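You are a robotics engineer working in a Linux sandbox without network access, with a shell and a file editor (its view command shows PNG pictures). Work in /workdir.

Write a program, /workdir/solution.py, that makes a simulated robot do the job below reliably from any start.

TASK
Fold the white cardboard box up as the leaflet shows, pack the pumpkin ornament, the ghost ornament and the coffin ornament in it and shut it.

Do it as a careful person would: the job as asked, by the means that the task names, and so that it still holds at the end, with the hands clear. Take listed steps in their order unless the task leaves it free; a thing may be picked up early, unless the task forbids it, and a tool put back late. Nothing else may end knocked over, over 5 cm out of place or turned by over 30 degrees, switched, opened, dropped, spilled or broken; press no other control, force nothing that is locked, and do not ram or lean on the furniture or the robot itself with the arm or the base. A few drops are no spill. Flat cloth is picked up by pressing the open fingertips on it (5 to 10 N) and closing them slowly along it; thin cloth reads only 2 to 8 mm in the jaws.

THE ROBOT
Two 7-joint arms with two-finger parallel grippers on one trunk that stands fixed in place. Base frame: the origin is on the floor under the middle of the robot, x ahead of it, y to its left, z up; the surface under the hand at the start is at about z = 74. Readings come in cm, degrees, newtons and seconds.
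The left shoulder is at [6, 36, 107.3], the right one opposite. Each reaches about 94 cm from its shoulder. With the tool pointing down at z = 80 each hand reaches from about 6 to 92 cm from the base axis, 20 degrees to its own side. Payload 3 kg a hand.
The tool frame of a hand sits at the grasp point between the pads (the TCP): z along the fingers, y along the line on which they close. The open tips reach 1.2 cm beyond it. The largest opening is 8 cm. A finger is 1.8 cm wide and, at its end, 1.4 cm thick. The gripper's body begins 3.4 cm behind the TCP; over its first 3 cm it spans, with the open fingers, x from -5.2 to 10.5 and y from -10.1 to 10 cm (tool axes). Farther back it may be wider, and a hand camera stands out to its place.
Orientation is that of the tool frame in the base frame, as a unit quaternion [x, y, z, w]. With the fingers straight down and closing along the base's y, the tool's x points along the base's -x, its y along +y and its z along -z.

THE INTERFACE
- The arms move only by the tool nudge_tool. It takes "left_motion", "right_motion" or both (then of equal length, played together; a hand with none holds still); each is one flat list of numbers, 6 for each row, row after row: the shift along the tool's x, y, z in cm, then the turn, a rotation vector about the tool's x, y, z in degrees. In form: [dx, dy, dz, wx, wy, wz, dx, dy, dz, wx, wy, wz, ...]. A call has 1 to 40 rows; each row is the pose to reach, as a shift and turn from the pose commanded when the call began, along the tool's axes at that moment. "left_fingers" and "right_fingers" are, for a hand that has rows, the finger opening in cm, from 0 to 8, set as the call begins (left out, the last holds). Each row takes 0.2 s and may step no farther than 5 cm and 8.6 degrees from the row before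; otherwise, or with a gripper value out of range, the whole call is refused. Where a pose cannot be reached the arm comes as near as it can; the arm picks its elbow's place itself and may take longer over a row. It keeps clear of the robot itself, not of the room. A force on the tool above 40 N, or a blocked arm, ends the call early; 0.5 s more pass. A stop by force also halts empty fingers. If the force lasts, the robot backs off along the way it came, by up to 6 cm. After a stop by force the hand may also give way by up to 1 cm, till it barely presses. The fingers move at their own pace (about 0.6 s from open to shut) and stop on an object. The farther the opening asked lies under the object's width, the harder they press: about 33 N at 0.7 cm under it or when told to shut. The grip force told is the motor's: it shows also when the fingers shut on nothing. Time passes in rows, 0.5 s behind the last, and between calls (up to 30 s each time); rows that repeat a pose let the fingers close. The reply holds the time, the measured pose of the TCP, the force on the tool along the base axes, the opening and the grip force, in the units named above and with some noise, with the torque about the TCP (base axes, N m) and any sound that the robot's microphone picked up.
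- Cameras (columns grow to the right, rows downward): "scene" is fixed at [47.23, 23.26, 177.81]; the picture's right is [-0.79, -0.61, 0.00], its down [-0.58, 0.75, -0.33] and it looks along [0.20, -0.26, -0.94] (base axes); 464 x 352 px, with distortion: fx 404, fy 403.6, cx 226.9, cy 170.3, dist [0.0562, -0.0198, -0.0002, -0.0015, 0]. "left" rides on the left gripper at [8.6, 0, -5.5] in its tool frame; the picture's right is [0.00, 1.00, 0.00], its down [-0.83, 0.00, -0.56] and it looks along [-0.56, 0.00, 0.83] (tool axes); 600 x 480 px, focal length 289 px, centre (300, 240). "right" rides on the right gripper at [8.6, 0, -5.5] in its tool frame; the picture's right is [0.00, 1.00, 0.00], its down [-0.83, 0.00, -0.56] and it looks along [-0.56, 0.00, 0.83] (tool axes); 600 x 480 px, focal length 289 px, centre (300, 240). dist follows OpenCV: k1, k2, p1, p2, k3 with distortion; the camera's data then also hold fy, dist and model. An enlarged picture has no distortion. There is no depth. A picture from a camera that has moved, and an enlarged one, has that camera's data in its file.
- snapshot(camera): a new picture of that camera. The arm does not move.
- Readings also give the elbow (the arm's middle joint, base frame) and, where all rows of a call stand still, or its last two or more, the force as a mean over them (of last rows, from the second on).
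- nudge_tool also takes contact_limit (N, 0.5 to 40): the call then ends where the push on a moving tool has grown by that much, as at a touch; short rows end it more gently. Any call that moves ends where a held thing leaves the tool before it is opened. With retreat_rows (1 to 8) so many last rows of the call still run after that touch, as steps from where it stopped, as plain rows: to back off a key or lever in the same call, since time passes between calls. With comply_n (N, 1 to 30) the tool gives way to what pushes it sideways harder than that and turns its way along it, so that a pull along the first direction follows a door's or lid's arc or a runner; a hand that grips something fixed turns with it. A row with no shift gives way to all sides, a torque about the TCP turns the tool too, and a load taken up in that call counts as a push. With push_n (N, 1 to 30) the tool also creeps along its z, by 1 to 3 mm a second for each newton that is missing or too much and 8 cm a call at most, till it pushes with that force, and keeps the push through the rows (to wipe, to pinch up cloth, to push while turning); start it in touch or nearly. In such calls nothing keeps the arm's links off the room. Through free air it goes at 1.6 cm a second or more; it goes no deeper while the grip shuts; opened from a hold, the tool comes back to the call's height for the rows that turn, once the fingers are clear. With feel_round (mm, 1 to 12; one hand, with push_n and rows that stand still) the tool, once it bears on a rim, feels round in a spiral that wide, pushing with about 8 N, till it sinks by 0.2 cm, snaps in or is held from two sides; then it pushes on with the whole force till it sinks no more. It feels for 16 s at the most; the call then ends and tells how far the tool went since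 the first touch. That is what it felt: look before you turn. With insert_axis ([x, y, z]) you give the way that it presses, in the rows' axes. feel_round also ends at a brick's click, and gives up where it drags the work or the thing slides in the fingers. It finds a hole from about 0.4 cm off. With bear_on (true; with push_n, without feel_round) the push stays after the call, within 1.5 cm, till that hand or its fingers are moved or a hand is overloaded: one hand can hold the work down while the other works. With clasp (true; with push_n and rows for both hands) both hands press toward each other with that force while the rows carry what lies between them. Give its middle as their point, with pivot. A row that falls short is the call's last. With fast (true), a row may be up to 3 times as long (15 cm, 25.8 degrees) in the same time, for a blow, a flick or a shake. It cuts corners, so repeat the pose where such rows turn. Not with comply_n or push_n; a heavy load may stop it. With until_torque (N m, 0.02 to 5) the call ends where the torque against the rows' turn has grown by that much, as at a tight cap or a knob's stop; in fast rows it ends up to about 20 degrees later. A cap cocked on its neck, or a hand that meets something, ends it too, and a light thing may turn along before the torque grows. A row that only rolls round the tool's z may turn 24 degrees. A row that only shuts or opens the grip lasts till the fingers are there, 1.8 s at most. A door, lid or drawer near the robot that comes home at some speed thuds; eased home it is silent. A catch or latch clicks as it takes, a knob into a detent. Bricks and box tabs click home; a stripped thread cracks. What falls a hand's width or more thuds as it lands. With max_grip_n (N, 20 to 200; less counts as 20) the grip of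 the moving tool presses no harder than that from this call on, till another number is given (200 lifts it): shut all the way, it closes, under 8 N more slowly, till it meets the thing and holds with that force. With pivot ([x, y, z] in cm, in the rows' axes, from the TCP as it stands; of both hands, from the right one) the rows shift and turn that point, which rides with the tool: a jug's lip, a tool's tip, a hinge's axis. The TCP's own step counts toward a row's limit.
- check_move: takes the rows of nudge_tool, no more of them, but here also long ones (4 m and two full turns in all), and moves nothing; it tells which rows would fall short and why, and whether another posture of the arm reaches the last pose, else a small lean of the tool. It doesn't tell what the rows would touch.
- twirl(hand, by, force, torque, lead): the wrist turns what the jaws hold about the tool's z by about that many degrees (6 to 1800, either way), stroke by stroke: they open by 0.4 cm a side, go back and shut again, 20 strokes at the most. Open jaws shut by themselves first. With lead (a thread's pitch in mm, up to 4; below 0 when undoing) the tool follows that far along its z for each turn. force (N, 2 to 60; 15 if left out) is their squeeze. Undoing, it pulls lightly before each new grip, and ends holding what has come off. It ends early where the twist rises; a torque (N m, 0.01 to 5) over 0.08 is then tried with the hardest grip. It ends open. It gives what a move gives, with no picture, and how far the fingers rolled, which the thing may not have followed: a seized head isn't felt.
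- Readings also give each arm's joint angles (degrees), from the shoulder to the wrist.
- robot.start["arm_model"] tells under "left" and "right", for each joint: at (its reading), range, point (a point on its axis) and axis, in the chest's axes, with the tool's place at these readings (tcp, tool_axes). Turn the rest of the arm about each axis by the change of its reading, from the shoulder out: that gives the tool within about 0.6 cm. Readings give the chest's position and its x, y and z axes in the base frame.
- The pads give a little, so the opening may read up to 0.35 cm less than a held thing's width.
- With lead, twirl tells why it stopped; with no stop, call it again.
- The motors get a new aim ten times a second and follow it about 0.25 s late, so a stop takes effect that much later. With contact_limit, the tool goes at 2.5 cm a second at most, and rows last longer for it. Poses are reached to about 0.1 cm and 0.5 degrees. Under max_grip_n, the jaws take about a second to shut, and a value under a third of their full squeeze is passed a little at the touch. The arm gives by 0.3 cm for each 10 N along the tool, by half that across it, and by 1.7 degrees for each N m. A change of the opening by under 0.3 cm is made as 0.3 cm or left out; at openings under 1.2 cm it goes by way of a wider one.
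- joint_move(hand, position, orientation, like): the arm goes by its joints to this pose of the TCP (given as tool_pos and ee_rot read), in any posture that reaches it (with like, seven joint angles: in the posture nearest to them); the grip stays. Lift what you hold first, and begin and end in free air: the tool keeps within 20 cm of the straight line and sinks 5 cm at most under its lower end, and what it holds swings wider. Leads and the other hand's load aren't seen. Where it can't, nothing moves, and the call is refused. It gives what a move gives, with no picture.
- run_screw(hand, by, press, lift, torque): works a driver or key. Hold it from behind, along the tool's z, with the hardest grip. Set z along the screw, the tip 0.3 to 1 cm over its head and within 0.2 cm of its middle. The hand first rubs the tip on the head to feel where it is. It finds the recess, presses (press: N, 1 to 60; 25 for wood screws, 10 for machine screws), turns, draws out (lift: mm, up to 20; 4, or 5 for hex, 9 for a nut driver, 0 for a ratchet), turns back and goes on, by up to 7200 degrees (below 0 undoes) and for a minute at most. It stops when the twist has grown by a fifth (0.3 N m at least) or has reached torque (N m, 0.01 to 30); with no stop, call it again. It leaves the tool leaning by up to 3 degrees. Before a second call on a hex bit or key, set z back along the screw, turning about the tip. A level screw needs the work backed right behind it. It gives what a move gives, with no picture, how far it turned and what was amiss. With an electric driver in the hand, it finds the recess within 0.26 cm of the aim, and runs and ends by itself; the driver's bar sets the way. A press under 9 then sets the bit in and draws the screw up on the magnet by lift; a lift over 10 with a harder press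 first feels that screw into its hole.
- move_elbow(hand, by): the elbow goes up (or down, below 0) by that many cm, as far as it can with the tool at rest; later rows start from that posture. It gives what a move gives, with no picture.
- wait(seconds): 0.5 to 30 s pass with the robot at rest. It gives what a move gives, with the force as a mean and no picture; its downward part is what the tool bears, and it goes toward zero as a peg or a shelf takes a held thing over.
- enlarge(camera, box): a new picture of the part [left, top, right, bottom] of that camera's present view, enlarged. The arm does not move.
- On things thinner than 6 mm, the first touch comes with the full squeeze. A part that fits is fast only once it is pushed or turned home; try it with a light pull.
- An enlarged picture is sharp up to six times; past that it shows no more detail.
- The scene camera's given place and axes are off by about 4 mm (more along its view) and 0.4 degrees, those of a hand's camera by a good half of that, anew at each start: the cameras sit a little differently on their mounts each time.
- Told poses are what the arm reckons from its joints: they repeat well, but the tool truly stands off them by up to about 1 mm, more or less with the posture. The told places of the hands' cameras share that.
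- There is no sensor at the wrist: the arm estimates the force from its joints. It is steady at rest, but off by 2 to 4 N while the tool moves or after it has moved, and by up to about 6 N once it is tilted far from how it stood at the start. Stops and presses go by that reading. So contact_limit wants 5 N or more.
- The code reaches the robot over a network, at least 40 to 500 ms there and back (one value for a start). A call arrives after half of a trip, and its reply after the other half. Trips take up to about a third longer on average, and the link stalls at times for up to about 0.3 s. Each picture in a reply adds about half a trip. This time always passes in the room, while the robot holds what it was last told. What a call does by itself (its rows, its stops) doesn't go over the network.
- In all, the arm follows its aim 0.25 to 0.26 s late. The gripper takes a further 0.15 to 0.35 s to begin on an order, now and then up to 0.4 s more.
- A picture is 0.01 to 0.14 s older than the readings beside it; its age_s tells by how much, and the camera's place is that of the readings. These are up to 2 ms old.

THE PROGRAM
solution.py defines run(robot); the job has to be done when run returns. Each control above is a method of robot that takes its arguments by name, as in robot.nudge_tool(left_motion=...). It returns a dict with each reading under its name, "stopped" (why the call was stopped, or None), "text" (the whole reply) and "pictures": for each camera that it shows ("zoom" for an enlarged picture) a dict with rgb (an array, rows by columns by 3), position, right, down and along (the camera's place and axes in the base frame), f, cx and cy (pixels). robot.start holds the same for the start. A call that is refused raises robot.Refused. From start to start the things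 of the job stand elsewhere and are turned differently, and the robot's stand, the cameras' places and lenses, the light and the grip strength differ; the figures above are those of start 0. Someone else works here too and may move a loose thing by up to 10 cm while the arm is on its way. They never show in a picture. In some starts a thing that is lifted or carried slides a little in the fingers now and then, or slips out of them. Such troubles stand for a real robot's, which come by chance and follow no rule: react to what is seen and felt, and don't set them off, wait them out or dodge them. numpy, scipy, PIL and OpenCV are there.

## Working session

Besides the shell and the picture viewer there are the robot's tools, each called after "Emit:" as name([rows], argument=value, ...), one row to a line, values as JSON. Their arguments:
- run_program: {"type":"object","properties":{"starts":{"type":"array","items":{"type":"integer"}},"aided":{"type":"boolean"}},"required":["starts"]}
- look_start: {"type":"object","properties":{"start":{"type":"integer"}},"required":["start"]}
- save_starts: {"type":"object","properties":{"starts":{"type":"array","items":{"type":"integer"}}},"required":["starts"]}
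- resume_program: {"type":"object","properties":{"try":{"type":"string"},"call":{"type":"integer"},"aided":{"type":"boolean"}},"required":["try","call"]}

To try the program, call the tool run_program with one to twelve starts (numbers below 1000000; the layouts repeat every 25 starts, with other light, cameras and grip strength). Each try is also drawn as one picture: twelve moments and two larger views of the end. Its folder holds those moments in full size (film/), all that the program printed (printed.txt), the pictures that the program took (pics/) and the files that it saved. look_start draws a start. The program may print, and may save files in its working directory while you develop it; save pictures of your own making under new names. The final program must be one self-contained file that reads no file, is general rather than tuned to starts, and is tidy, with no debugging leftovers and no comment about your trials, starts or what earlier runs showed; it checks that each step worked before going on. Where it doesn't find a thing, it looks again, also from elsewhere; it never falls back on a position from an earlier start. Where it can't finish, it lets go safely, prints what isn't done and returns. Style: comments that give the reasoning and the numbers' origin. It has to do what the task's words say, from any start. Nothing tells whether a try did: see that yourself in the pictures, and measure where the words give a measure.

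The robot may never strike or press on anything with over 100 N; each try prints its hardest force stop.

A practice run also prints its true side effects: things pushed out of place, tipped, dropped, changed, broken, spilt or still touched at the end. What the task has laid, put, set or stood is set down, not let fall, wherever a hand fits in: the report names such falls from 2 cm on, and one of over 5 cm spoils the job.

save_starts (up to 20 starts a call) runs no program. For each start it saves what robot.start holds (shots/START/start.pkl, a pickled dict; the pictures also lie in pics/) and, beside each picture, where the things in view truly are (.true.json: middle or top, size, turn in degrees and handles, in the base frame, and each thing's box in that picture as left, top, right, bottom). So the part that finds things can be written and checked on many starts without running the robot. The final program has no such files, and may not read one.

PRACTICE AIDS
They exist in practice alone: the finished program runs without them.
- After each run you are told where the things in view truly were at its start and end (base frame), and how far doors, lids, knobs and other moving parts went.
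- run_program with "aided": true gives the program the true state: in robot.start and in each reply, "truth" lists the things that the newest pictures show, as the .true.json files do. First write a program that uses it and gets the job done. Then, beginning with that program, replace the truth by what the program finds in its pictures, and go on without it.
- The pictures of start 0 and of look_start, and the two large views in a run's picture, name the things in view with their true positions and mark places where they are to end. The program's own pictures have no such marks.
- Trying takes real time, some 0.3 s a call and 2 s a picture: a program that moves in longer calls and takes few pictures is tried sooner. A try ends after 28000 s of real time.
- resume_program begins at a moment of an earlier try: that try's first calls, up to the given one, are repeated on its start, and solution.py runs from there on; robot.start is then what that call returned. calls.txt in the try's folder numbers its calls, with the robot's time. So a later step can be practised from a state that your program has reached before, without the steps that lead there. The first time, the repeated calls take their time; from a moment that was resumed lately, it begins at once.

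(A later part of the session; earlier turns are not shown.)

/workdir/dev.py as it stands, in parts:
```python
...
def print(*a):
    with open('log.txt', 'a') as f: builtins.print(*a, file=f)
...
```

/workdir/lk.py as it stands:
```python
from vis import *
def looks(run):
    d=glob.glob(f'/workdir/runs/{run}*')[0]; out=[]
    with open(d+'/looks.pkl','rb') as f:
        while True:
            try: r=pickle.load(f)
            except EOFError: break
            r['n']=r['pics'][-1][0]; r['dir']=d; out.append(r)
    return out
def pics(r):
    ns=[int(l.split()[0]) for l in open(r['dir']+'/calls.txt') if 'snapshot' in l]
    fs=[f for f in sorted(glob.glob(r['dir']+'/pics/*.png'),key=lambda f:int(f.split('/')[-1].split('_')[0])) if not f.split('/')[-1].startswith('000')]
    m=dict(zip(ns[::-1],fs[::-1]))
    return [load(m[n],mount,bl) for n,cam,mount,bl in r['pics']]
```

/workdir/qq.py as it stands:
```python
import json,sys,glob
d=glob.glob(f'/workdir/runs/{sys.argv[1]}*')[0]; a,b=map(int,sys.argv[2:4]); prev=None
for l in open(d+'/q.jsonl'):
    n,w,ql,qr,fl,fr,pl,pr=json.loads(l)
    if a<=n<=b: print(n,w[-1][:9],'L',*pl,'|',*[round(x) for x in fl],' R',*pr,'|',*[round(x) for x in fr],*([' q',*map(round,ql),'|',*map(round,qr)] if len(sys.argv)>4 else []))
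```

```bash
cd /workdir && cat dev.py && cat build.py && python3 qq.py 058_start126 500 545 | cut -c1-260
```

```text
# ======================= development tail =======================
import builtins, json, pickle, time, traceback
np.set_printoptions(precision=2, suppress=True, linewidth=200)
def print(*a):
    with open('log.txt', 'a') as f: builtins.print(*a, file=f)
TRACE = [0]; NAMES = set(Job.__dict__) | set(Lookout.__dict__)
class Spy:
    def __init__(s, robot): s.r = robot; s.start = robot.start; s.Refused = robot.Refused; s.n = N0; s.t = robot.start['t']; s.T = {}; s.note(robot.start)
    def note(s, r):
        s.t = r.get('t', s.t); t = r.get('truth') or []
        if isinstance(t, dict): t = t.get('things', [])
        s.now = {x['name'].replace('white cardboard box ', '').replace('white cardboard box', 'box'): x for x in t}; s.T.update(s.now)
    def __getattr__(s, k):
        def call(**kw):
            r = getattr(s.r, k)(**kw); s.n += 1; s.note(r)
            if 'left_joint angles' in r and k in ('nudge_tool', 'move_elbow'):
                with open('q.jsonl', 'a') as o: o.write(json.dumps([s.n, [f.name for f in traceback.extract_stack() if f.name in NAMES][:3], *(np.array(r[h + x]).tolist() for x in ('_joint angles', '_force', '_tool_pos') for h in HANDS)]) + '\n')
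            for l in r['text'].split('\n'):
                if l.startswith('heard') or 'out of reach' in l or (k == 'check_move' and 'every row' not in r['text']): print(f'  [{s.n}] {l[:170]}')
            if TRACE[0] and k == 'nudge_tool':
                c = changes(JOB, .7); h = [h for h in HANDS if h + '_motion' in kw][0]
                if c or h + '_fingers' in kw: print(f'    [{s.n}]', c, f'{h[0]} w{r[h + "_grip_width"]} g{r[h + "_grasp_force"]:.0f} z{r[h + "_tool_pos"][2] - 74:.2f} F{r[h + "_force"][1]:.0f},{r[h + "_force"][2]:.0f}')
            if r.get('stopped'): print(f'  [{s.n}] STOP', r['stopped'][:150])
            return r
        return call
def short(n): return ''.join(w[0] for w in n.split()).upper() if ' ' in n else n
def true_angles(job, T):
    far, near = ('right', 'left') if job.box.lid_side > 0 else ('left', 'right'); out = {}
    for n in PANELS:
        k = n.replace('far', far).replace('near', near).replace('wing', 'lid wing').replace('flap', 'lid flap')
        if k in T and 'now' in T[k]: out[n] = T[k]['now']
    return out
def nm(n): return {'far wing': 'fw', 'near wing': 'nw'}.get(n, short(n))
LAST = {}
def changes(job, lim=1.9):
    if not job.box: return ''
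    out = []; b = job.robot.T.get('box')
    if b:
        d = np.round([b['centre'][0] - job.box.x, b['centre'][1] - job.box.y], 1)
        if np.abs(d).max() > .15 and (lim > 1 or np.abs(d - LAST.get('off', 0)).max() > .11): LAST['off'] = d; out.append(f'off{d}')
    for n, a in true_angles(job, job.robot.now).items():
        if abs(a - LAST.get(n, 0)) > lim: LAST[n] = a; out.append(f'{nm(n)}={a:.0f}')
    return ' '.join(out)
_fit, _init, _pic, _match = locate, Job.__init__, Job.picture, match_ornament
FIT = {}
def locate(*a, **k):
    r = _fit(*a, **k); FIT['share'] = r[1]; FIT['box'] = r[0]; return r
def match_ornament(name, plan):
    r = _match(name, plan); t = JOB.robot.T.get(name + ' ornament')
    print(f'  [{JOB.robot.n}] {name} s{r[0]:.2f} {r[1][:2]} {np.degrees(np.arctan2(r[2][1], r[2][0])) - 90:.0f}', *([t['centre'], t['yaw'], t['tilt']] if t else [])); return r
def init(s, robot):
    global JOB; JOB = s; _init(s, robot)
    if STATE:
        s.aim = {h: Pose(np.array(p), np.array(R)) for h, (p, R) in STATE['aim'].items()}; s.box = Box(*STATE['box'])
        s.mounts = {k: np.array(v) for k, v in STATE['mounts'].items()}; s.strip = tuple(STATE['strip']); s.clicks = STATE.get('clicks', 0); s.tint = np.array(STATE.get('tint', [1.08, 1, .92]))
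    if MID:
        s.aim = {h: s.pose(h) for h in HANDS}
        if BOX: s.box = s.box.moved(*map(float, BOX.split(',')))
def picture(s, cam):
    p = _pic(s, cam); p.n = s.robot.n; return p
Job.__init__, Job.picture = init, picture
_measure = Job.measure
def measure(s, pictures, creases=(), **k):
    prior = s.box; t0 = time.process_time(); mounts = [p.mount for p in pictures]; FIT.clear()
    try: _measure(s, pictures, creases, **k); err = None
    except Trouble as e: err = e
    b = s.robot.T.get('box'); A = true_angles(s, s.robot.T); got = FIT['box']
    with open('looks.pkl', 'ab') as f: pickle.dump(dict(pics=[(p.n, p.camera, p.mount, p.blockers) for p in pictures], prior=(prior.x, prior.y, prior.yaw, prior.angles), creases=list(creases), true=b and (*b['centre'][:2], b['yaw'], A)), f)
    o = f'  [{s.robot.n}] look {pictures[0].camera[0]} s{FIT["share"]:.2f} ({got.x:.1f},{got.y:.1f},{got.yaw:.0f})'
    if b: o += f' e{np.array([got.x - b["centre"][0], got.y - b["centre"][1], wrapped(got.yaw - b["yaw"])])}'
    o += ''.join(f' {nm(n)}={a:.0f}' + (f'/{A[n]:.0f}' if n in A else '') for n, a in got.angles.items() if n in creases or abs(a - A.get(n, a)) > 4)
    print(o + (f' {time.process_time() - t0:.0f}s' if time.process_time() - t0 > 4 else ''))
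    if HELP and b:
        bad = err or np.hypot(got.x - b['centre'][0], got.y - b['centre'][1]) > .3 or any(abs(a - A.get(n, a)) > 8 for n, a in got.angles.items())
        if bad: print('   ^ truth used'); s.box = Box(*b['centre'][:2], b['yaw'], {n: A.get(n, a) for n, a in got.angles.items()}); return
    if err: raise err
Job.measure = measure
SKIP = [STATE['key']] if STATE else []
def top(name):
    f = getattr(Job, name)
    def g(s, *a):
        key = f'{name}{list(a)}'
        if SKIP:
            if key != SKIP[0]: return
            SKIP.pop()
        if UNTIL and key.startswith(UNTIL): raise SystemExit
        with open('state.jsonl', 'a') as o: o.write(json.dumps(dict(key=key, n=s.robot.n, t=s.robot.t, aim={h: [p.tolist(), R.tolist()] for h, (p, R) in s.aim.items()}, box=[s.box.x, s.box.y, s.box.yaw, s.box.angles], mounts={k: v.tolist() for k, v in s.mounts.items()}, strip=list(s.strip), clicks=s.clicks, tint=s.tint.tolist()), default=float) + '\n')
        print(f'== [{s.robot.n}] {key} t{s.robot.t:.0f}' + (f' strip{np.array(s.strip)}' if name == 'raise_sides' else '')); return f(s, *a)
    setattr(Job, name, g)
for n in 'raise_sides fold_ears lock_front_wall fold_lid_panels pack shut'.split(): top(n)
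def sub(name):
    f = getattr(Job, name)
    def g(s, *a, **k):
        TRACE[0] += name in TRACED
        try: r = f(s, *a, **k)
        finally: TRACE[0] -= name in TRACED
        h = a[0] if a and isinstance(a[0], str) and a[0] in HANDS else None
        o = f' lag{s.lag(h)} F{s.reading[h + "_force"][2]:.0f}' if name == 'press' else f' z{r:.2f}' if name == 'feel' else f' w{s.opening("right")}' if name == 'take' else ''
        c = changes(s)
        if VERBOSE or c: print(f'  [{s.robot.n}] {name}{o} {c}')
        return r
    setattr(Job, name, g)
for n in 'press feel lift_edge bend_inward fold_ear square_sides raise_front_wall roll_front_wall seat_tabs fold_flap take set_down raise_lid swing_lid_over tuck_flap press_lid_home'.split():
    if hasattr(Job, n): sub(n)
def once(name):
    f = getattr(Job, name); left = [1]
    def g(s, *a, **k):
        if left: return left.pop()
        return f(s, *a, **k)
    setattr(Job, name, g)
for n in MID.split(',') if MID else (): once(n)
_let = Job.let_go; FAILS = [0]
def let_go(s):
    print('   at', ' < '.join(f'{f.name}' for f in traceback.extract_tb(__import__('sys').exc_info()[2])[::-1] if f.name not in ('g', 'run', '<lambda>', 'call')), changes(s), {h[0]: s.pose(h).place for h in HANDS})
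    FAILS[0] += 1
    if FAILS[0] > MAXFAIL: raise SystemExit
    _let(s)
Job.let_go = let_go
_run = run
def run(robot):
    spy = Spy(robot)
    try: _run(spy)
    except SystemExit: print('dev stop')
    except Exception: print(traceback.format_exc()[-900:])
    T = spy.T; o = ''
    if 'box' in T:
        A = true_angles(JOB, T); b = Box(*T['box']['centre'][:2], T['box']['yaw'])
        o = f' box({b.x:.0f},{b.y:.0f},{b.yaw:.0f}) ' + ' '.join(f'{nm(n)}={A.get(n, -1):.0f}' for n in ('front wall', 'back wall', 'lid', 'flap', 'far wing', 'near wing'))
    print(f'end [{spy.n}] t{spy.t:.0f}' + o)
"""build.py final | build.py [try key] [HELP=1] [UNTIL=key] [MAXFAIL=n] [VERBOSE=0]"""
import sys,glob,json
src=''.join(open(f).read() for f in sorted(glob.glob('/workdir/src/*.py')))
args=[a for a in sys.argv[1:] if '=' not in a]; opt=dict(HELP=0,UNTIL=None,MAXFAIL=3,VERBOSE=1,TRACED='',STATE=None,N0=0,MID='',BOX='')
for a in sys.argv[1:]:
    if '=' in a: k,v=a.split('=',1); opt[k]=int(v) if v.isdigit() else v
if args==['final']: open('/workdir/solution.py','w').write(src); sys.exit()
if args:
    d=glob.glob(f'/workdir/runs/{args[0]}*')[0]; S=[json.loads(l) for l in open(d+'/state.jsonl')]
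    S=[s for s in S if s['key'].startswith(args[1]) or str(s['n'])==args[1]][0]; opt['STATE']=S; opt['N0']=opt['N0'] or S['n']
    print('resume',d.split('/')[-1],'call',S['n'],S['key'],'t',S['t'],[l.strip() for l in open(d+'/calls.txt') if l.split()[0]==str(S['n'])])
open('/workdir/solution.py','w').write(src+'\n'+''.join(f'{k} = {v!r}\n' for k,v in opt.items())+open('/workdir/dev.py').read())
500 raise_lid L 59.05 27.32 80.67 | 0 2 17  R 51.64 -2.66 77.9 | 1 -1 3
501 raise_lid L 59.06 27.31 80.67 | 0 2 16  R 51.65 -2.67 77.94 | 1 0 3
502 raise_lid L 59.05 27.3 80.66 | 0 2 15  R 51.69 8.6 87.87 | 2 1 -1
503 raise_lid L 59.06 27.3 80.66 | -1 3 16  R 51.67 1.24 84.31 | -1 4 1
504 raise_lid L 59.06 27.31 80.66 | -1 3 16  R 51.69 1.18 84.32 | 0 1 2
505 raise_lid L 59.05 27.32 80.66 | 1 3 15  R 51.61 1.19 90.3 | 0 0 1
506 station L 59.05 27.32 80.66 | 1 3 16  R 58.98 -14.17 94.6 | -1 3 1
507 station L 59.05 27.31 80.67 | 2 3 14  R 59.05 -14.15 94.63 | 0 0 3
510 station L 59.06 27.31 80.67 | 2 2 14  R 58.85 -14.0 94.53 | 0 -1 3
511 station L 59.05 27.33 80.67 | 1 4 14  R 58.76 -13.99 94.58 | 0 -1 3
512 swing_lid L 59.06 27.32 80.67 | 1 4 14  R 58.85 -8.35 79.99 | 0 -2 2
513 swing_lid L 59.06 27.32 80.67 | 2 4 14  R 58.86 -3.31 88.02 | 1 -4 5
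514 swing_lid L 59.05 27.31 80.67 | 2 4 15  R 58.91 7.76 92.25 | -1 -2 2
515 swing_lid L 59.05 27.33 80.67 | 2 4 14  R 58.9 13.37 90.77 | 0 -2 3
516 swing_lid L 59.05 27.32 80.67 | 1 3 14  R 58.93 13.11 84.28 | 0 -1 4
517 swing_lid L 59.05 27.32 80.67 | 1 3 15  R 58.91 11.71 81.95 | 0 -1 6
518 swing_lid L 59.05 27.31 80.67 | 1 3 14  R 58.92 11.07 81.08 | -1 1 8
519 swing_lid L 59.03 27.31 80.67 | 1 3 15  R 58.93 10.78 80.95 | -1 2 11
520 swing_lid L 59.03 27.31 80.67 | 1 3 14  R 58.94 10.78 80.94 | -2 2 15
521 swing_lid L 59.03 27.31 80.67 | 1 3 15  R 58.91 10.67 80.9 | 2 3 16
522 swing_lid L 59.03 27.31 80.67 | 1 3 15  R 58.9 10.64 80.89 | 2 4 18
523 shut L 59.02 27.3 82.16 | 0 2 -1  R 58.89 10.61 80.88 | 1 3 18
524 tuck_flap L 59.0 33.04 89.66 | 0 2 0  R 58.89 10.6 80.87 | 2 3 17
525 tuck_flap L 59.0 25.22 88.43 | 1 2 -1  R 58.88 10.6 80.87 | 0 3 19
526 tuck_flap L 59.02 24.04 85.71 | 0 3 2  R 58.89 10.5 80.85 | 0 1 18
527 tuck_flap L 59.07 25.3 82.76 | 0 4 13  R 58.88 10.73 80.81 | 2 5 17
528 tuck_flap L 59.03 26.09 82.18 | -1 -3 10  R 58.88 10.7 80.81 | 2 5 17
529 press_lid L 59.14 26.29 82.41 | 1 2 2  R 58.95 10.7 80.82 | 1 -1 5
530 let_go L 59.12 26.09 82.44 | 0 1 0  R 58.93 10.63 80.8 | 0 0 5
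531 let_go L 59.11 26.09 82.45 | 0 1 1  R 58.95 10.61 80.78 | 1 1 5
532 let_go L 59.08 27.69 86.04 | 1 1 0  R 58.95 10.58 80.8 | 0 0 5
533 let_go L 59.09 27.68 86.05 | 0 1 0  R 58.86 8.72 84.27 | 0 0 3
534 let_go L 59.07 35.53 92.14 | 1 0 0  R 58.88 8.71 84.26 | 0 0 3
535 let_go L 59.07 35.55 92.11 | 1 1 0  R 58.86 0.76 90.19 | 0 0 1
536 find_box L 59.07 35.53 92.12 | 1 1 0  R 58.84 0.71 90.17 | 0 0 1
537 find_box L 37.96 41.14 99.96 | 1 2 -1  R 58.87 0.71 90.15 | -1 0 1
538 find_box L 37.98 41.18 100.08 | 0 3 -1  R 58.87 0.74 90.16 | -1 0 1
540 find_box L 38.04 41.37 100.0 | 1 0 -1  R 58.86 0.73 90.17 | -1 0 1
541 find_box L 38.06 41.38 99.98 | 1 3 0  R 38.02 -41.38 99.97 | 0 1 2
542 find_box L 38.04 41.37 100.01 | -1 1 -2  R 38.06 -41.4 99.95 | 0 2 1
```

```bash
cd /workdir && tail -60 runs/058_start126/log.txt | cut -c1-260; ls runs/058_start126/pics | tail -30
```

```text
  [256] press lag[ 0.47 -0.07  1.18] F27 off[-0.2 -0.3] WT=90 IW=90
  [257] STOP stopped in row 7 (left hand): the held thing left the tool; the commanded pose is now the measured one
  [266] look l s0.89 (61.1,18.2,180) e[ 0.02 -0.08 -0.3 ] FW=90/89
== [274] fold_lid_panels[] t594
  [287] look l s0.88 (63.4,22.8,-180) e[ 0.03 -0.09  0.15]
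  [301] look r s1.00 (63.4,22.8,-180) e[-0.05 -0.12  0.16]
  [303] right hand out of reach, approached as far as the arm can: row 1
  [314] lift_edge off[0.  0.2] fw=17
  [318] bend_inward off[0.1 0.2] fw=96
  [321] right hand out of reach, approached as far as the arm can: row 1
  [327] feel z75.64 off[0.1 0.2]
  [331] lift_edge off[0.1 0.3] nw=13
  [335] bend_inward off[0.1 0.3] nw=96
  [340] look r s0.98 (63.5,22.9,180) e[ 0.03 -0.16 -0.24] fw=97/96 nw=96/96
  [347] feel z75.44 off[-0.   0.2]
  [352] lift_edge off[0.1 0.2] flap=16
  [359] fold_flap off[0.1 0.2] flap=63
  [363] look r s0.97 (63.6,23.1,180) e[ 0.02 -0.02 -0.46] flap=61/63
== [365] pack['ghost'] t788
  [378] look l s0.87 (59.1,18.8,-180) e[ 0.06 -0.1   0.03]
  [383] ghost s0.88 [ 69.17 -20.67] -70 [69.0, -20.7, 75.8] -72.0 0
  [387] ghost s0.90 [ 69.17 -20.67] -74 [69.0, -20.7, 75.8] -72.0 0
  [398] look l s0.86 (59.0,18.8,180) e[ 0.05 -0.06 -0.06]
  [405] feel z76.37 WT=87 IW=92
  [413] ghost s0.77 [62.15 16.43] -90 [62.3, 16.4, 75.2] -88.0 0
== [413] pack['coffin'] t865
  [419] coffin s0.76 [ 77.5 -18. ] -74 [77.4, -18.0, 75.8] -72.0 0
  [423] coffin s0.80 [ 77.3 -18. ] -74 [77.4, -18.0, 75.8] -72.0 0
  [434] look l s0.85 (59.0,18.8,180) e[ 0.04 -0.06 -0.08]
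  [449] coffin s0.78 [55.84 16.44] -86 [56.0, 16.4, 75.2] -88.0 0
== [449] pack['pumpkin'] t917
  [455] pumpkin s0.81 [ 60.83 -23.33] -74 [60.8, -23.4, 75.8] -72.0 0
  [459] pumpkin s0.80 [ 60.93 -23.33] -70 [60.8, -23.4, 75.8] -72.0 0
  [470] look l s0.84 (59.0,18.9,180) e[ 0.04 -0.02 -0.12]
  [485] pumpkin s0.80 [58.05 21.78] -2 [58.1, 21.8, 75.2] -2.0 0
== [485] shut[] t970
  [497] look r s0.89 (59.0,18.9,180) e[-0.02 -0.04 -0.01]
  [505] raise_lid nw=90
  [509] look r s0.77 (59.0,19.0,180) e[ 0.05  0.2  -0.29] flap=67/63 BW=22/21
  [522] press lag[0.21 0.12 0.95] F18 off[-0.1 -0.2] BW=84 lid=68 NBE=89
  [522] swing_lid_over off[-0.1 -0.2]
  [528] tuck_flap off[ 0.  -0.4] BW=86 lid=79 flap=89
  [529] STOP stopped in row 6 (left hand): the force on the tool passed its limit at 48 N (the readings are from after the stop); the commanded pose is now the mea
Trying to shut the lid: stopped in row 6 (left hand): the force on the tool passed its limit at 48 N (the readings are from after the stop); the commanded pose is now the measured one
   at move < press_lid_home < shut off[ 0.  -0.2] WT=93 IW=86 {'l': array([59.14, 26.29, 82.41]), 'r': array([58.95, 10.7 , 80.82])}
  [559] look l s0.56 (59.1,18.8,179) e[ 0.07 -0.09 -0.23] WT=88/93 IW=91/86 fw=99/95 flap=67/63 BW=78/49 5s
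== [559] shut[] t1115
  [567] press lag[0.11 0.01 0.5 ] F14 BW=49
  [571] look r s0.72 (59.2,18.1,179) e[ 0.25 -0.8  -0.2 ] WT=88/93 IW=91/86 fw=99/95 BW=78/49
  [578] STOP stopped in row 8 (right hand): the force on the tool passed its limit at 49 N (the readings are from after the stop); the commanded pose is now the me
Trying to shut the lid: stopped in row 8 (right hand): the force on the tool passed its limit at 49 N (the readings are from after the stop); the commanded pose is now the measured one
   at move < swing_lid_over < shut off[-0.1  0.9] BW=64 lid=60 flap=63 FBE=91 fw=100 NBE=91 {'l': array([59.16, 27.24, 80.67]), 'r': array([59.56, 12.39, 86.84])}
  [607] look l s0.51 (59.1,19.0,179) e[ 0.02 -0.08  0.27] WT=88/93 IW=91/86 flap=67/63 BW=77/48
Trying to shut the lid: the box is not where it should be
   at measure < measure < measure < find_box lid=46 FS=92 {'l': array([38.02, 41.39, 99.97]), 'r': array([ 37.96, -41.4 ,  99.99])}
  [633] look l s0.52 (59.0,19.0,179) e[-0.13 -0.07  0.25] WT=88/93 IW=91/86 nw=95/90 flap=67/63 BW=77/48 4s
Trying to shut the lid: the box is not where it should be
   at measure < measure < measure < find_box off[0.2 0.1] {'l': array([ 38.01,  41.39, 100.  ]), 'r': array([ 38.  , -41.38, 100.03])}
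dev stop
end [633] t1266 box(59,19,179) FW=89 BW=48 lid=46 flap=63 fw=96 nw=90
512_right.json
512_right.png
523_left.json
523_left.png
539_right.json
539_right.png
551_right.json
551_right.png
564_right.json
564_right.png
601_scene.json
601_scene.png
604_left.json
604_left.png
611_right.json
611_right.png
627_right.json
627_right.png
650_scene.json
650_scene.png
653_left.json
653_left.png
660_right.json
660_right.png
676_scene.json
676_scene.png
679_left.json
679_left.png
686_right.json
686_right.png
```

```bash
cd /workdir && for r in runs/057_* runs/058_* runs/055_*; do if grep -q tuck_flap $r/log.txt; then echo "== $r"; awk '/== .* shut/{f=1} f' $r/log.txt | grep -E "look|swing|tuck|press_lid|STOP|press lag" | cut -c1-130; fi; done 2>&1 | head -200
```

```text
== runs/057_start111
  [649] look r s0.91 (59.0,18.0,-180) e[-0.11  0.04  0.19]
  [661] look r s0.67 (59.0,18.0,-180) e[0.   0.08 0.02] BW=21/22
  [674] press lag[ 0.28 -0.01  0.79] F17 BW=88 lid=64
  [680] tuck_flap lid=82 flap=92 NBE=89
  [682] press_lid_home lid=94 flap=86
  [691] look l s0.73 (58.8,17.8,180) e[-0.18 -0.05 -0.14] lid=93/94
== runs/057_start114
  [592] press lag[0.21 0.13 0.53] F11 off[-0.   0.2]
  [596] look r s0.92 (59.3,17.4,-180) e[ 0.07 -0.25  0.13]
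  [608] look r s0.75 (59.3,17.4,-180) e[ 0.1  -0.21  0.15] BW=21/22
  [622] press lag[ 0.25 -0.02  0.91] F18 off[-0.1  0.2] BW=87 lid=65
  [622] swing_lid_over off[-0.1  0.2]
  [628] tuck_flap lid=84 flap=92
  [630] press_lid_home lid=94 flap=85
  [639] look l s0.65 (59.2,17.4,-180) e[-0.01 -0.13  0.17] lid=75/94
  [665] look l s0.56 (59.3,17.3,-178) e[ 0.08 -0.18  1.59] flap=67/85 BW=90/88 lid=87/94
  [672] press_lid_home off[-0.1  0.2]
  [681] look l s0.60 (59.2,17.4,-180) e[-0.   -0.12  0.24] lid=75/94
== runs/057_start115
  [499] look r s0.92 (62.6,14.0,180) e[-0.04 -0.14 -0.19]
  [511] look r s0.79 (62.4,13.9,179) e[-0.07 -0.09 -0.72] BW=21/21
  [525] press lag[ 0.22 -0.09  1.03] F18 BW=88 lid=64
  [531] tuck_flap lid=83 flap=92 NBE=89
  [533] press_lid_home lid=94 flap=86
  [542] look l s0.65 (62.4,14.0,179) e[-0.05 -0.03 -0.78] lid=93/94
== runs/057_start117
  [547] look r s0.93 (63.6,9.3,-179) e[-0.02  0.07  0.51]
  [559] look r s0.74 (63.6,9.3,-179) e[0.   0.07 0.53] BW=21/21
  [572] press lag[ 0.31 -0.15  0.97] F18 BW=84 lid=68
  [578] tuck_flap BW=86 lid=83 flap=92 fw=91
  [580] press_lid_home lid=94 flap=86
  [589] look l s0.90 (63.6,9.2,-180) e[ 0.13 -0.02  0.49] lid=93/94
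== runs/057_start119
  [491] look r s0.91 (63.5,12.3,-180) e[0.09 0.07 0.3 ]
  [503] look r s0.83 (63.5,12.3,-180) e[0.04 0.   0.31] BW=22/22
  [517] press lag[0.21 0.08 1.06] F17 BW=89 lid=62
  [523] tuck_flap BW=87 lid=82 flap=93
  [525] press_lid_home lid=94 flap=86
  [534] look l s0.78 (63.4,12.2,-180) e[-0.06 -0.11  0.49] lid=93/94
== runs/057_start121
  [493] look r s0.91 (61.1,15.3,-180) e[-0.02 -0.16  0.07]
  [505] look r s0.73 (61.1,15.4,180) e[-0.05 -0.08 -0.  ] BW=21/22
  [519] press lag[ 0.13 -0.06  0.89] F18 BW=90 lid=60
  [525] tuck_flap BW=89 lid=80 flap=94
  [527] press_lid_home off[0.  0.2] lid=93 flap=87
  [536] look l s0.76 (61.2,15.5,-180) e[ 0.13 -0.09  0.18] lid=93/93
== runs/057_start123
  [489] look r s0.92 (58.9,19.9,180) e[-0.07  0.12 -0.07]
  [501] look r s0.88 (58.9,19.9,180) e[-0.13  0.17 -0.15] BW=22/22
  [515] press lag[0.2  0.11 1.05] F19 off[ 0.1 -0.2] BW=84 lid=68
  [515] swing_lid_over off[ 0.1 -0.2]
  [521] tuck_flap off[ 0.1 -0.3] BW=86 lid=82 flap=92
  [523] press_lid_home off[ 0.  -0.4] lid=95 flap=85 fw=94
  [532] look l s0.81 (58.8,19.5,180) e[-0.09  0.05 -0.49] lid=96/95
== runs/057_start124
  [537] press lag[0.16 0.06 0.61] F13 off[-0.1  0.2]
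  [541] look r s0.89 (63.5,12.4,180) e[ 0.06 -0.12 -0.08]
  [553] look r s0.73 (63.4,12.5,180) e[ 0.03 -0.13 -0.26] BW=22/22
  [567] press lag[0.28 0.01 1.06] F18 BW=89 lid=63
  [573] tuck_flap lid=84 flap=92
  [575] press_lid_home lid=94 flap=86
  [584] look l s0.86 (63.4,12.4,180) e[-0.06 -0.22 -0.44] lid=93/94
== runs/057_start172
  [484] look l s0.90 (63.8,-2.3,-0) e[-0.02 -0.11 -0.25]
  [496] look l s0.75 (63.8,-2.3,-0) e[-0.   -0.12 -0.19] BW=22/-0
  [510] press lag[0.25 0.13 1.02] F17 BW=88 lid=64
  [516] tuck_flap BW=86 lid=82 flap=92 FBE=89
  [518] press_lid_home lid=94 flap=86
  [527] look r s0.99 (63.7,-2.3,0) e[-0.06 -0.13  0.16] lid=93/94
== runs/058_start125
  [496] look r s0.90 (59.5,17.3,-180) e[ 0.12 -0.03  0.19]
  [508] look r s0.74 (59.6,17.3,-180) e[0.16 0.   0.33] BW=21/21
  [521] press lag[0.17 0.1  0.85] F18 off[-0.2 -0. ] BW=84 lid=68 FBE=89
  [521] swing_lid_over off[-0.2 -0. ]
  [527] tuck_flap off[-0.2 -0.2] BW=86 lid=83 flap=92
  [529] press_lid_home off[-0.2 -0.2] lid=95 flap=85 fw=94
  [538] look r s0.94 (59.5,16.9,-180) e[ 0.06 -0.1   0.45] lid=92/95
== runs/058_start126
  [497] look r s0.89 (59.0,18.9,180) e[-0.02 -0.04 -0.01]
  [509] look r s0.77 (59.0,19.0,180) e[ 0.05  0.2  -0.29] flap=67/63 BW=22/21
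  [522] press lag[0.21 0.12 0.95] F18 off[-0.1 -0.2] BW=84 lid=68 NBE=89
  [522] swing_lid_over off[-0.1 -0.2]
  [528] tuck_flap off[ 0.  -0.4] BW=86 lid=79 flap=89
  [529] STOP stopped in row 6 (left hand): the force on the tool passed its limit at 48 N (the readings are from after the stop); 
   at move < press_lid_home < shut off[ 0.  -0.2] WT=93 IW=86 {'l': array([59.14, 26.29, 82.41]), 'r': array([58.95, 10.7 , 80.82]
  [559] look l s0.56 (59.1,18.8,179) e[ 0.07 -0.09 -0.23] WT=88/93 IW=91/86 fw=99/95 flap=67/63 BW=78/49 5s
  [567] press lag[0.11 0.01 0.5 ] F14 BW=49
  [571] look r s0.72 (59.2,18.1,179) e[ 0.25 -0.8  -0.2 ] WT=88/93 IW=91/86 fw=99/95 BW=78/49
  [578] STOP stopped in row 8 (right hand): the force on the tool passed its limit at 49 N (the readings are from after the stop);
   at move < swing_lid_over < shut off[-0.1  0.9] BW=64 lid=60 flap=63 FBE=91 fw=100 NBE=91 {'l': array([59.16, 27.24, 80.67]), 'r
  [607] look l s0.51 (59.1,19.0,179) e[ 0.02 -0.08  0.27] WT=88/93 IW=91/86 flap=67/63 BW=77/48
  [633] look l s0.52 (59.0,19.0,179) e[-0.13 -0.07  0.25] WT=88/93 IW=91/86 nw=95/90 flap=67/63 BW=77/48 4s
== runs/058_start135
  [492] press lag[0.16 0.09 0.63] F16 off[ 0.  -0.2]
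  [496] look r s0.91 (61.2,15.5,-180) e[-0.02  0.06  0.02]
  [508] look r s0.73 (61.1,15.3,180) e[-0.06  0.04 -0.2 ] BW=21/22
  [522] press lag[ 0.27 -0.03  0.95] F19 BW=84 lid=68 FBE=89
  [528] tuck_flap BW=86 lid=82 flap=92 fw=92
  [530] press_lid_home lid=94 flap=86
  [539] look r s0.82 (61.1,15.2,180) e[ 0.02 -0.02 -0.27] lid=92/94
== runs/058_start136
  [490] look r s0.86 (59.1,17.8,-180) e[0.07 0.08 0.11]
  [502] look r s0.70 (59.1,17.8,-180) e[ 0.11 -0.01  0.2 ] BW=21/22
  [516] press lag[ 0.3  -0.11  0.92] F20 BW=86 lid=66
  [522] tuck_flap lid=82 flap=92
  [524] press_lid_home BW=88 lid=94 flap=86 fw=95
  [533] look r s0.92 (59.1,17.7,-180) e[ 0.1  -0.04  0.3 ] lid=93/94
== runs/058_start137
  [551] look r s0.94 (60.5,16.4,-180) e[0.11 0.16 0.18]
  [563] look r s0.78 (60.5,16.4,-180) e[0.04 0.09 0.02] flap=56/62 BW=22/23
  [577] press lag[0.22 0.01 0.95] F18 BW=90 lid=62
  [583] tuck_flap lid=81 flap=95
  [585] press_lid_home lid=93 flap=87
  [594] look r s0.95 (60.5,16.4,180) e[-0.04  0.05 -0.27] lid=93/93
== runs/058_start139
  [497] look r s0.89 (59.3,17.3,-180) e[-0.03 -0.2   0.18]
  [509] look r s0.72 (59.3,17.4,-180) e[-0.02 -0.15  0.09] BW=20/20
  [523] press lag[ 0.33 -0.02  0.82] F18 BW=90 lid=60
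  [529] tuck_flap lid=81 flap=95
  [531] press_lid_home off[0.1 0.2] BW=89 lid=93 flap=87
  [540] look r s0.98 (59.3,17.4,-180) e[-0.07 -0.22  0.17] lid=93/93
== runs/058_start153
  [505] press lag[0.15 0.08 0.63] F15 FW=90
  [509] look r s0.89 (58.9,19.6,-180) e[0.02 0.02 0.1 ]
  [521] look r s0.66 (58.9,19.5,-180) e[ 0.02 -0.08  0.04] BW=21/21
  [535] press lag[ 0.18 -0.05  0.98] F18 BW=90 lid=61
  [541] tuck_flap lid=81 flap=95
  [543] press_lid_home lid=92 flap=88
  [552] look r s0.86 (58.9,19.5,-180) e[ 0.02 -0.13  0.12] lid=92/93
== runs/058_start155
  [510] look r s0.89 (63.4,9.5,-180) e[0.14 0.08 0.23]
  [522] look r s0.73 (63.4,9.4,-180) e[ 0.14 -0.04  0.26] BW=21/22
  [535] press lag[ 0.25 -0.    0.86] F17 BW=86 lid=66
  [541] tuck_flap lid=82 flap=92
  [543] press_lid_home lid=94 flap=86 fw=94
  [552] look r s0.92 (63.5,9.2,-180) e[ 0.16 -0.06  0.39] lid=92/94
== runs/058_start157
  [499] look r s0.88 (60.3,16.5,-180) e[ 0.07 -0.    0.41]
  [511] look r s0.71 (60.3,16.5,-180) e[0.09 0.04 0.36] BW=21/22
  [524] press lag[0.16 0.06 1.  ] F18 BW=84 lid=68 FBE=89
  [530] tuck_flap BW=86 lid=82 flap=92 fw=94
  [532] press_lid_home off[-0.1 -0.2] lid=95 flap=85
  [541] look r s0.98 (60.3,16.2,-180) e[ 0.16 -0.05  0.32] lid=92/95
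== runs/058_start188
  [487] look l s0.91 (63.8,0.1,-0) e[ 0.06 -0.05 -0.25]
  [499] look l s0.72 (63.8,0.2,-0) e[ 0.06 -0.04 -0.13] BW=21/0
  [511] press lag[0.2  0.07 0.68] F17 BW=84 lid=68 FBE=89
  [517] tuck_flap off[-0.2  0.1] BW=86 lid=82 flap=92
  [519] press_lid_home off[-0.2  0.2] lid=94 flap=86 fw=94
  [528] look l s0.88 (63.6,0.5,-0) e[ 0.13 -0.02 -0.14] lid=93/94
== runs/058_start195
  [485] look l s0.94 (63.8,-3.3,0) e[ 0.08 -0.05  0.42]
  [497] look l s0.73 (63.8,-3.4,0) e[ 0.06 -0.11  0.43] BW=21/0
  [510] press lag[ 0.2  -0.04  0.87] F19 BW=84 lid=68 FBE=89 NBE=89
  [516] tuck_flap off[-0.1  0.3] BW=87 lid=84 flap=92 fw=95
  [518] press_lid_home off[-0.2  0.4] lid=95 flap=85
  [527] look l s0.96 (63.6,-2.9,1) e[ 0.01 -0.03 -0.08] lid=93/95
== runs/058_start197
  [544] look l s0.85 (63.6,-2.3,0) e[-0.09 -0.14 -0.6 ]
  [556] look l s0.69 (63.6,-2.3,1) e[-0.11 -0.17 -0.43] BW=21/0
  [570] press lag[0.25 0.11 1.01] F19 off[0.  0.2] BW=86 lid=66
  [570] swing_lid_over off[0.  0.2]
  [576] tuck_flap off[0.  0.2] lid=82 flap=92 NBE=89
  [578] press_lid_home off[0.  0.2] lid=94 flap=86 fw=94
  [587] look l s0.77 (63.6,-2.1,1) e[-0.03 -0.04 -0.32] lid=93/94
== runs/055_start104
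  [494] look r s0.89 (58.9,17.8,-180) e[ 0.05 -0.12  0.22]
  [506] look r s0.77 (58.9,17.8,180) e[ 0.01 -0.06 -0.09] BW=21/22
  [520] press lag[0.16 0.03 1.  ] F17 BW=90 lid=61
  [526] tuck_flap BW=88 lid=82 flap=94
  [528] press_lid_home lid=93 flap=86
  [537] look l s0.77 (58.9,17.8,180) e[-0.   -0.09 -0.06] lid=90/94
== runs/055_start106
  [491] look r s0.89 (59.1,18.4,-180) e[ 0.05 -0.02  0.12]
  [503] look r s0.70 (59.1,18.3,-180) e[ 0.13 -0.05  0.1 ] BW=21/22
  [517] press lag[0.24 0.05 1.07] F18 BW=90 lid=61
  [523] tuck_flap BW=88 lid=82 flap=94
  [525] press_lid_home lid=93 flap=86
  [534] look l s0.86 (59.2,18.4,-180) e[ 0.17 -0.    0.35] lid=93/94
== runs/055_start108
  [494] press lag[0.18 0.08 0.59] F18 off[0.1 0.2]
  [498] look r s0.93 (59.0,18.2,-179) e[-0.08 -0.13  0.58]
  [510] look r s0.78 (59.0,18.1,-180) e[ 0.02 -0.09  0.43] BW=21/21
  [524] press lag[0.11 0.06 0.88] F18 BW=90 lid=61
  [530] tuck_flap BW=88 lid=82 flap=93
  [532] press_lid_home lid=94 flap=86
  [541] look l s0.61 (58.7,18.1,-180) e[-0.44 -0.12  0.3 ] lid=93/94
== runs/055_start109
  [508] look r s0.92 (61.2,15.5,-180) e[ 0.03 -0.11  0.16]
  [520] look r s0.74 (61.3,15.4,-180) e[ 0.08 -0.16  0.14] BW=22/22
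  [534] press lag[ 0.28 -0.04  0.94] F18 off[-0.1  0.2] BW=88 lid=63
  [534] swing_lid_over off[-0.1  0.2]
  [540] tuck_flap off[0.  0.2] lid=83 flap=92 FBE=89
  [542] press_lid_home off[-0.1  0.2] lid=94 flap=85
  [551] look l s0.75 (61.3,15.5,-180) e[ 0.03 -0.11  0.15] lid=93/95
== runs/055_start127
  [490] look r s0.90 (58.9,20.6,180) e[-0.06 -0.08 -0.18]
  [502] look r s0.75 (58.9,20.5,179) e[-0.   -0.08 -0.56] BW=21/21
  [516] press lag[ 0.17 -0.02  0.93] F19 BW=90 lid=61
```

```bash
cd /workdir && cat > t19.py <<'E'
import json,glob,sys,numpy as np
for r in sorted(glob.glob('runs/057_*')+glob.glob('runs/058_*')+sum([glob.glob('runs/'+a+'*') for a in sys.argv[1:]],[])):
    Q=[json.loads(l) for l in open(r+'/q.jsonl')]
    T=[q for q in Q if 'tuck_flap' in q[1] or 'press_lid_home' in q[1]]
    if not T: continue
    a,b=T[0],T[3]
    h=0 if np.abs(np.subtract(a[6],b[6])).max()>1 else 1
    s=1 if h==0 else -1
    print(r[5:], ' | '.join('z%.2f Fy%3.0f Fz%3.0f'%(q[6+h][2]-74,s*q[4+h][1],q[4+h][2]) for q in T[2:7]))
E
python3 t19.py
```

```text
057_start111 z11.76 Fy  3 Fz  0 | z8.26 Fy  3 Fz  2 | z7.85 Fy -1 Fz  0 | z6.08 Fy -0 Fz  0 | z5.34 Fy -0 Fz  3
057_start114 z11.83 Fy  5 Fz  0 | z8.23 Fy  4 Fz -2 | z7.84 Fy -2 Fz -2 | z6.04 Fy -0 Fz -2 | z5.31 Fy -1 Fz -1
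057_start115 z11.70 Fy  6 Fz  3 | z8.23 Fy  4 Fz  3 | z7.82 Fy -0 Fz  2 | z6.02 Fy  2 Fz  2 | z5.32 Fy  1 Fz  2
057_start117 z11.73 Fy  4 Fz  2 | z8.29 Fy  3 Fz  2 | z7.83 Fy  1 Fz  0 | z6.04 Fy  0 Fz  2 | z5.32 Fy  1 Fz  2
057_start119 z11.79 Fy  3 Fz  4 | z8.28 Fy  2 Fz  2 | z7.78 Fy -1 Fz  2 | z5.99 Fy -2 Fz  2 | z5.28 Fy -2 Fz  2
057_start121 z11.83 Fy  6 Fz  3 | z8.28 Fy  5 Fz  0 | z7.85 Fy  0 Fz -0 | z6.09 Fy  0 Fz -0 | z5.33 Fy  0 Fz  1
057_start123 z11.74 Fy  2 Fz  2 | z8.32 Fy  2 Fz  2 | z7.78 Fy  1 Fz -0 | z6.05 Fy -1 Fz -0 | z5.33 Fy -0 Fz  0
057_start124 z11.68 Fy  5 Fz  2 | z8.27 Fy  4 Fz  0 | z7.78 Fy  0 Fz  0 | z6.00 Fy  0 Fz  0 | z5.32 Fy  1 Fz  2
057_start172 z11.85 Fy  4 Fz  1 | z8.30 Fy  4 Fz  1 | z7.86 Fy  1 Fz -1 | z6.08 Fy  0 Fz -0 | z5.30 Fy  1 Fz  1
058_start125 z11.71 Fy  3 Fz  6 | z8.29 Fy  3 Fz  6 | z7.67 Fy  0 Fz  5 | z5.96 Fy  1 Fz  4 | z5.19 Fy  1 Fz  4
058_start126 z11.71 Fy  3 Fz  2 | z8.76 Fy  4 Fz 13 | z8.18 Fy -3 Fz 10 | z8.41 Fy  2 Fz  2
058_start135 z11.78 Fy  4 Fz  2 | z8.30 Fy  5 Fz  3 | z7.87 Fy  0 Fz  1 | z6.10 Fy  1 Fz  1 | z5.34 Fy  0 Fz  2
058_start136 z11.82 Fy  4 Fz  1 | z8.34 Fy  3 Fz  0 | z7.81 Fy  0 Fz  1 | z6.12 Fy  1 Fz  0 | z5.34 Fy -1 Fz  2
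058_start137 z11.83 Fy  5 Fz  2 | z8.35 Fy  5 Fz  1 | z7.84 Fy  0 Fz  1 | z6.08 Fy  0 Fz -0 | z5.37 Fy  0 Fz  2
058_start139 z11.81 Fy  6 Fz  3 | z8.26 Fy  4 Fz -0 | z7.81 Fy -0 Fz -0 | z6.00 Fy -1 Fz  1 | z5.30 Fy -0 Fz  1
058_start153 z11.79 Fy  5 Fz  2 | z8.39 Fy  3 Fz  2 | z7.87 Fy -1 Fz -1 | z6.05 Fy  1 Fz -0 | z5.38 Fy -0 Fz  0
058_start155 z11.71 Fy  4 Fz -0 | z8.25 Fy  4 Fz -0 | z7.78 Fy  0 Fz -2 | z6.01 Fy -0 Fz  0 | z5.28 Fy -1 Fz -0
058_start157 z11.78 Fy  0 Fz  1 | z8.38 Fy  2 Fz  1 | z7.86 Fy -1 Fz  1 | z6.11 Fy -1 Fz  2 | z5.28 Fy  0 Fz  2
058_start188 z11.82 Fy  1 Fz  2 | z8.35 Fy  2 Fz  4 | z7.88 Fy -2 Fz  0 | z6.13 Fy -1 Fz  2 | z5.38 Fy -2 Fz  3
058_start195 z11.77 Fy -0 Fz  1 | z8.32 Fy  1 Fz  3 | z7.81 Fy -1 Fz  1 | z6.02 Fy -2 Fz  1 | z5.31 Fy -2 Fz  1
058_start197 z11.75 Fy  2 Fz  4 | z8.36 Fy  2 Fz  2 | z7.83 Fy -0 Fz  2 | z6.09 Fy -1 Fz  3 | z5.35 Fy -1 Fz  3
```

```bash
cd /workdir && for r in 197 137; do awk '/lock_front_wall\[\]/{f=1} /fold_lid_panels\[\]/{f=0} f' runs/058_start$r/log.txt | cut -c1-210; echo; done
```

```text
== [195] lock_front_wall[] t425
  [210] press lag[ 0.2  -0.04  1.03] F21 FS=91 NS=91
  [215] look r s0.81 (60.5,9.1,1) e[ 0.05 -0.05  0.44]
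  [226] lift_edge WT=11
  [237] look r s0.35 (59.3,9.6,1) e[-1.21  0.43 -1.1 ] FW=37/51 WT=46/33 IW=56/3 4s
Trying to lock the front wall: the box is not where it should be
   at measure < measure < measure < look < raise_front_wall < lock_front_wall FW=51 WT=33 IW=3 {'l': array([60.33, 12.36, 76.73]), 'r': array([60.81, -7.96, 94.45])}
  [265] look l s0.82 (60.5,9.2,1) e[-0.03  0.01 -0.53] FW=51/51 WT=32/33 IW=2/3
== [265] lock_front_wall[] t579
  [285] look r s0.64 (60.6,9.2,2) e[-0.01 -0.02 -0.4 ]
  [294] roll_front_wall FW=88 WT=76 IW=88
  [295] STOP stopped in row 1 (right hand): the held thing left the tool; the commanded pose is now the measured one
  [297] STOP stopped in row 2 (right hand): the held thing left the tool; the commanded pose is now the measured one
  [305] press lag[0.33 0.22 1.31] F28 off[-0.2  0.2] WT=70 IW=108 FS=88 NS=88
  [311] heard: click, click
  [314] press lag[0.33 0.22 1.36] F27 off[-0.3  0.3] WT=81 IW=100
  [323] look r s0.90 (60.4,9.5,2) e[-0.05  0.11 -0.38] FW=90/90 WT=88/80 IW=91/99
  [331] press lag[0.37 0.27 1.63] F32 WT=89 IW=90

== [193] lock_front_wall[] t390
  [209] press lag[0.11 0.17 1.36] F24 off[0.5 0.1] FS=92 NS=92
  [210] square_sides off[0.5 0.1]
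  [214] look l s0.82 (61.2,16.7,179) e[-0.08 -0.12 -0.62]
  [225] lift_edge WT=11
  [236] look l s0.77 (61.3,16.5,179) e[ 0.01 -0.12 -0.7 ] FW=50/51 4s
  [236] raise_front_wall FW=51 WT=32 IW=3
  [245] STOP stopped in row 5 (left hand): the held thing left the tool; the commanded pose is now the measured one
Trying to lock the front wall: stopped in row 5 (left hand): the held thing left the tool; the commanded pose is now the measured one
   at move < release < roll_front_wall < lock_front_wall off[-0.   0.2] FW=66 WT=51 IW=57 FS=84 NS=85 NFE=89 {'l': array([56.45, 23.77, 76.53]), 'r': array([60.73, 13.42, 77.2 ])}
  [276] look l s0.97 (61.3,16.6,179) e[ 0.01 -0.02 -0.1 ] FW=53/52 WT=40/44 IW=50/47
== [276] lock_front_wall[] t554
  [286] press lag[0.28 0.14 1.36] F24 FW=52 WT=44 IW=47
  [290] look l s0.99 (61.3,16.5,179) e[-0.03 -0.1  -0.19]
  [296] STOP stopped in row 4 (left hand): the held thing left the tool; the commanded pose is now the measured one
  [300] roll_front_wall FW=89 WT=70 IW=96 FS=88 NS=88
  [302] STOP stopped in row 3 (left hand): the held thing left the tool; the commanded pose is now the measured one
  [308] heard: click, click
  [310] press lag[ 0.42 -0.07  1.29] F26 off[ 0.  -0.3] WT=82 IW=99
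  [319] look l s0.88 (61.3,16.1,178) e[ 0.03 -0.09 -0.61] FW=90/90 WT=88/80 IW=91/98
  [326] press lag[ 0.38 -0.17  1.4 ] F28 WT=89 IW=91
```

```bash
cd /workdir && python3 qq.py 058_start137 236 248 | cut -c1-120; python3 qq.py 058_start137 291 303 | cut -c1-120;  python3 qq.py 058_start136 236 248 | cut -c1-120; grep -E "^ *(24[0-6]) " runs/058_start137/calls.txt | cut -c1-200; cat t8.py | head -40; cat t18.py
```

```text
237 roll_fron L 56.48 33.59 82.31 | 1 -1 0  R 60.72 13.38 76.72 | -2 -1 25
238 roll_fron L 56.39 23.83 80.11 | -4 7 4  R 60.72 13.38 76.72 | -1 -1 24
239 roll_fron L 56.41 23.94 79.34 | -3 0 4  R 60.72 13.38 76.72 | -2 0 24
240 roll_fron L 56.44 23.85 78.66 | -2 3 6  R 60.71 13.38 76.72 | -1 -1 24
241 roll_fron L 56.48 23.9 78.29 | -2 2 5  R 60.71 13.38 76.72 | -2 -1 24
242 roll_fron L 56.5 23.94 77.95 | -2 5 6  R 60.71 13.38 76.72 | -2 -1 24
243 roll_fron L 56.44 23.61 76.64 | 1 3 4  R 60.71 13.38 76.72 | -2 -1 24
244 roll_fron L 56.45 24.0 76.52 | 2 3 0  R 60.72 13.35 76.72 | -2 -3 24
245 roll_fron L 56.46 23.8 76.48 | 1 0 2  R 60.73 13.43 77.23 | -2 1 -2
246 lock_fron L 56.45 23.77 76.53 | 1 1 0  R 60.73 13.42 77.2 | -2 0 -2
247 let_go L 56.45 23.77 76.53 | 1 0 0  R 60.73 13.42 77.2 | -2 0 -2
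248 let_go L 56.45 23.77 76.53 | 2 1 0  R 60.73 13.42 77.21 | -2 0 -2
291 roll_fron L 56.62 33.62 82.35 | 0 0 0  R 61.25 13.41 76.72 | -1 1 21
292 roll_fron L 56.41 23.77 80.08 | -2 6 2  R 61.25 13.4 76.72 | -2 0 21
293 roll_fron L 56.45 24.09 79.36 | -2 3 1  R 61.26 13.4 76.72 | -1 0 21
294 roll_fron L 56.45 23.86 78.66 | 0 2 5  R 61.1 13.4 76.7 | -5 -1 22
295 roll_fron L 56.47 23.8 78.24 | -2 1 3  R 61.15 13.39 76.72 | -4 0 23
296 roll_fron L 56.48 23.92 78.04 | 1 1 0  R 61.16 13.38 76.73 | -1 0 1
297 roll_fron L 56.47 23.96 77.86 | -1 2 3  R 61.2 13.39 76.74 | -1 0 0
298 roll_fron L 56.5 23.54 76.43 | 0 1 2  R 61.2 13.38 76.75 | 0 0 1
299 roll_fron L 56.45 23.93 76.35 | 0 0 -1  R 61.2 13.39 76.75 | 0 1 1
300 roll_fron L 56.46 23.95 76.36 | 1 0 -1  R 61.31 13.36 78.18 | 0 0 0
301 seat_tabs L 56.49 24.07 76.35 | 0 -1 -1  R 61.31 13.37 78.18 | 0 0 -1
302 seat_tabs L 56.46 24.11 76.35 | 0 0 0  R 61.31 13.37 78.18 | 0 0 -1
303 seat_tabs L 56.46 24.11 76.46 | 0 -1 0  R 61.31 13.37 78.18 | 0 0 -1
236 roll_fron L 55.9 36.67 82.3 | 0 -1 1  R 60.87 16.63 76.79 | -1 -3 22
237 roll_fron L 56.04 26.92 80.09 | 0 3 3  R 60.87 16.64 76.79 | 0 -4 22
238 roll_fron L 56.06 26.98 79.43 | 2 0 4  R 60.87 16.64 76.79 | 0 -3 22
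239 roll_fron L 56.05 26.91 78.76 | -1 2 6  R 60.87 16.64 76.79 | 0 -3 22
240 roll_fron L 56.06 26.87 78.33 | 0 3 8  R 60.86 16.64 76.79 | 0 -3 22
241 roll_fron L 56.06 27.03 78.02 | 0 4 7  R 60.86 16.63 76.78 | -1 -3 22
242 roll_fron L 56.08 26.71 76.66 | 0 5 8  R 60.86 16.63 76.78 | -1 -4 22
243 roll_fron L 56.05 27.05 76.54 | 1 -2 2  R 60.82 16.62 76.78 | -2 -3 0
244 roll_fron L 56.05 27.04 76.51 | 1 0 3  R 60.86 16.59 76.79 | -1 -3 -1
245 roll_fron L 56.03 27.02 76.5 | 1 0 3  R 60.97 16.6 78.25 | 1 -2 0
246 seat_tabs L 56.03 27.22 76.42 | 0 -1 1  R 60.96 16.61 78.23 | 1 -2 0
247 seat_tabs L 56.03 27.22 76.44 | 0 0 1  R 60.97 16.6 78.23 | 1 -2 0
248 seat_tabs L 56.02 27.21 76.43 | -2 0 0  R 60.96 16.61 78.23 | 1 -2 0
240 493.4 s nudge_tool
241 494.8 s nudge_tool
242 496.2 s nudge_tool
243 497.9 s nudge_tool
244 499.3 s nudge_tool
245 500.6 s nudge_tool
246 502.8 s nudge_tool
from lk import *
import sys
ims=[]
for a in sys.argv[1:]:
    run,n=a.split(':')
    for r in looks(run):
        if str(r['n'])==n:
            x,y,yaw,A=r['true']; b=Box(x,y,yaw,A)
            for p in pics(r): ims.append(overlay(b,p)[:320])
sheet(ims,2)
# angle scan on recorded looks: as recorded (expected = prior) and, for looks before a fold, with the fold wrongly expected
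from t12 import *
import multiprocessing as mp
REST={'side':83,'ear':90,'wing':94,'flap':62}
def one(run):
    out=[]; LL=looks(run); n=0
    for i,r in enumerate(LL):
        if not r['true'] or i==0: continue
        x,y,yaw,A=r['true']; px,py,pyaw,PA=r['prior']
        if np.hypot(x-px,y-py)>2: continue
        P=pics(r); b=Box(x,y,yaw,PA); tests=[(c,b) for c in r['creases'] if c in A]
        nxt=LL[i+1] if i+1<len(LL) else None
        if not r['creases'] and nxt and nxt['creases'] and len(nxt['pics'])==1 and nxt['pics'][0][1]==r['pics'][0][1]:
            tests+=[(c,b.folded({c:nxt['prior'][3].get(c,0)})) for c in nxt['creases'] if c in A and c not in('front wall','lid')]
        for c,bb in tests:
            a=scan_crease(bb,P,c).angles.get(c,0); n+=1
            if abs(a-A[c])>9: out.append(f"{r['n']}:{c}={a:.0f}/{A[c]:.0f}(e{bb.angles.get(c,0):.0f})")
    return run,n,out
with mp.Pool(2) as p:
    for run,n,out in p.imap(one,[r[5:] for r in sorted(glob.glob(f'runs/{sys.argv[1]}*'))]): print(run[9:],n,*out)
```

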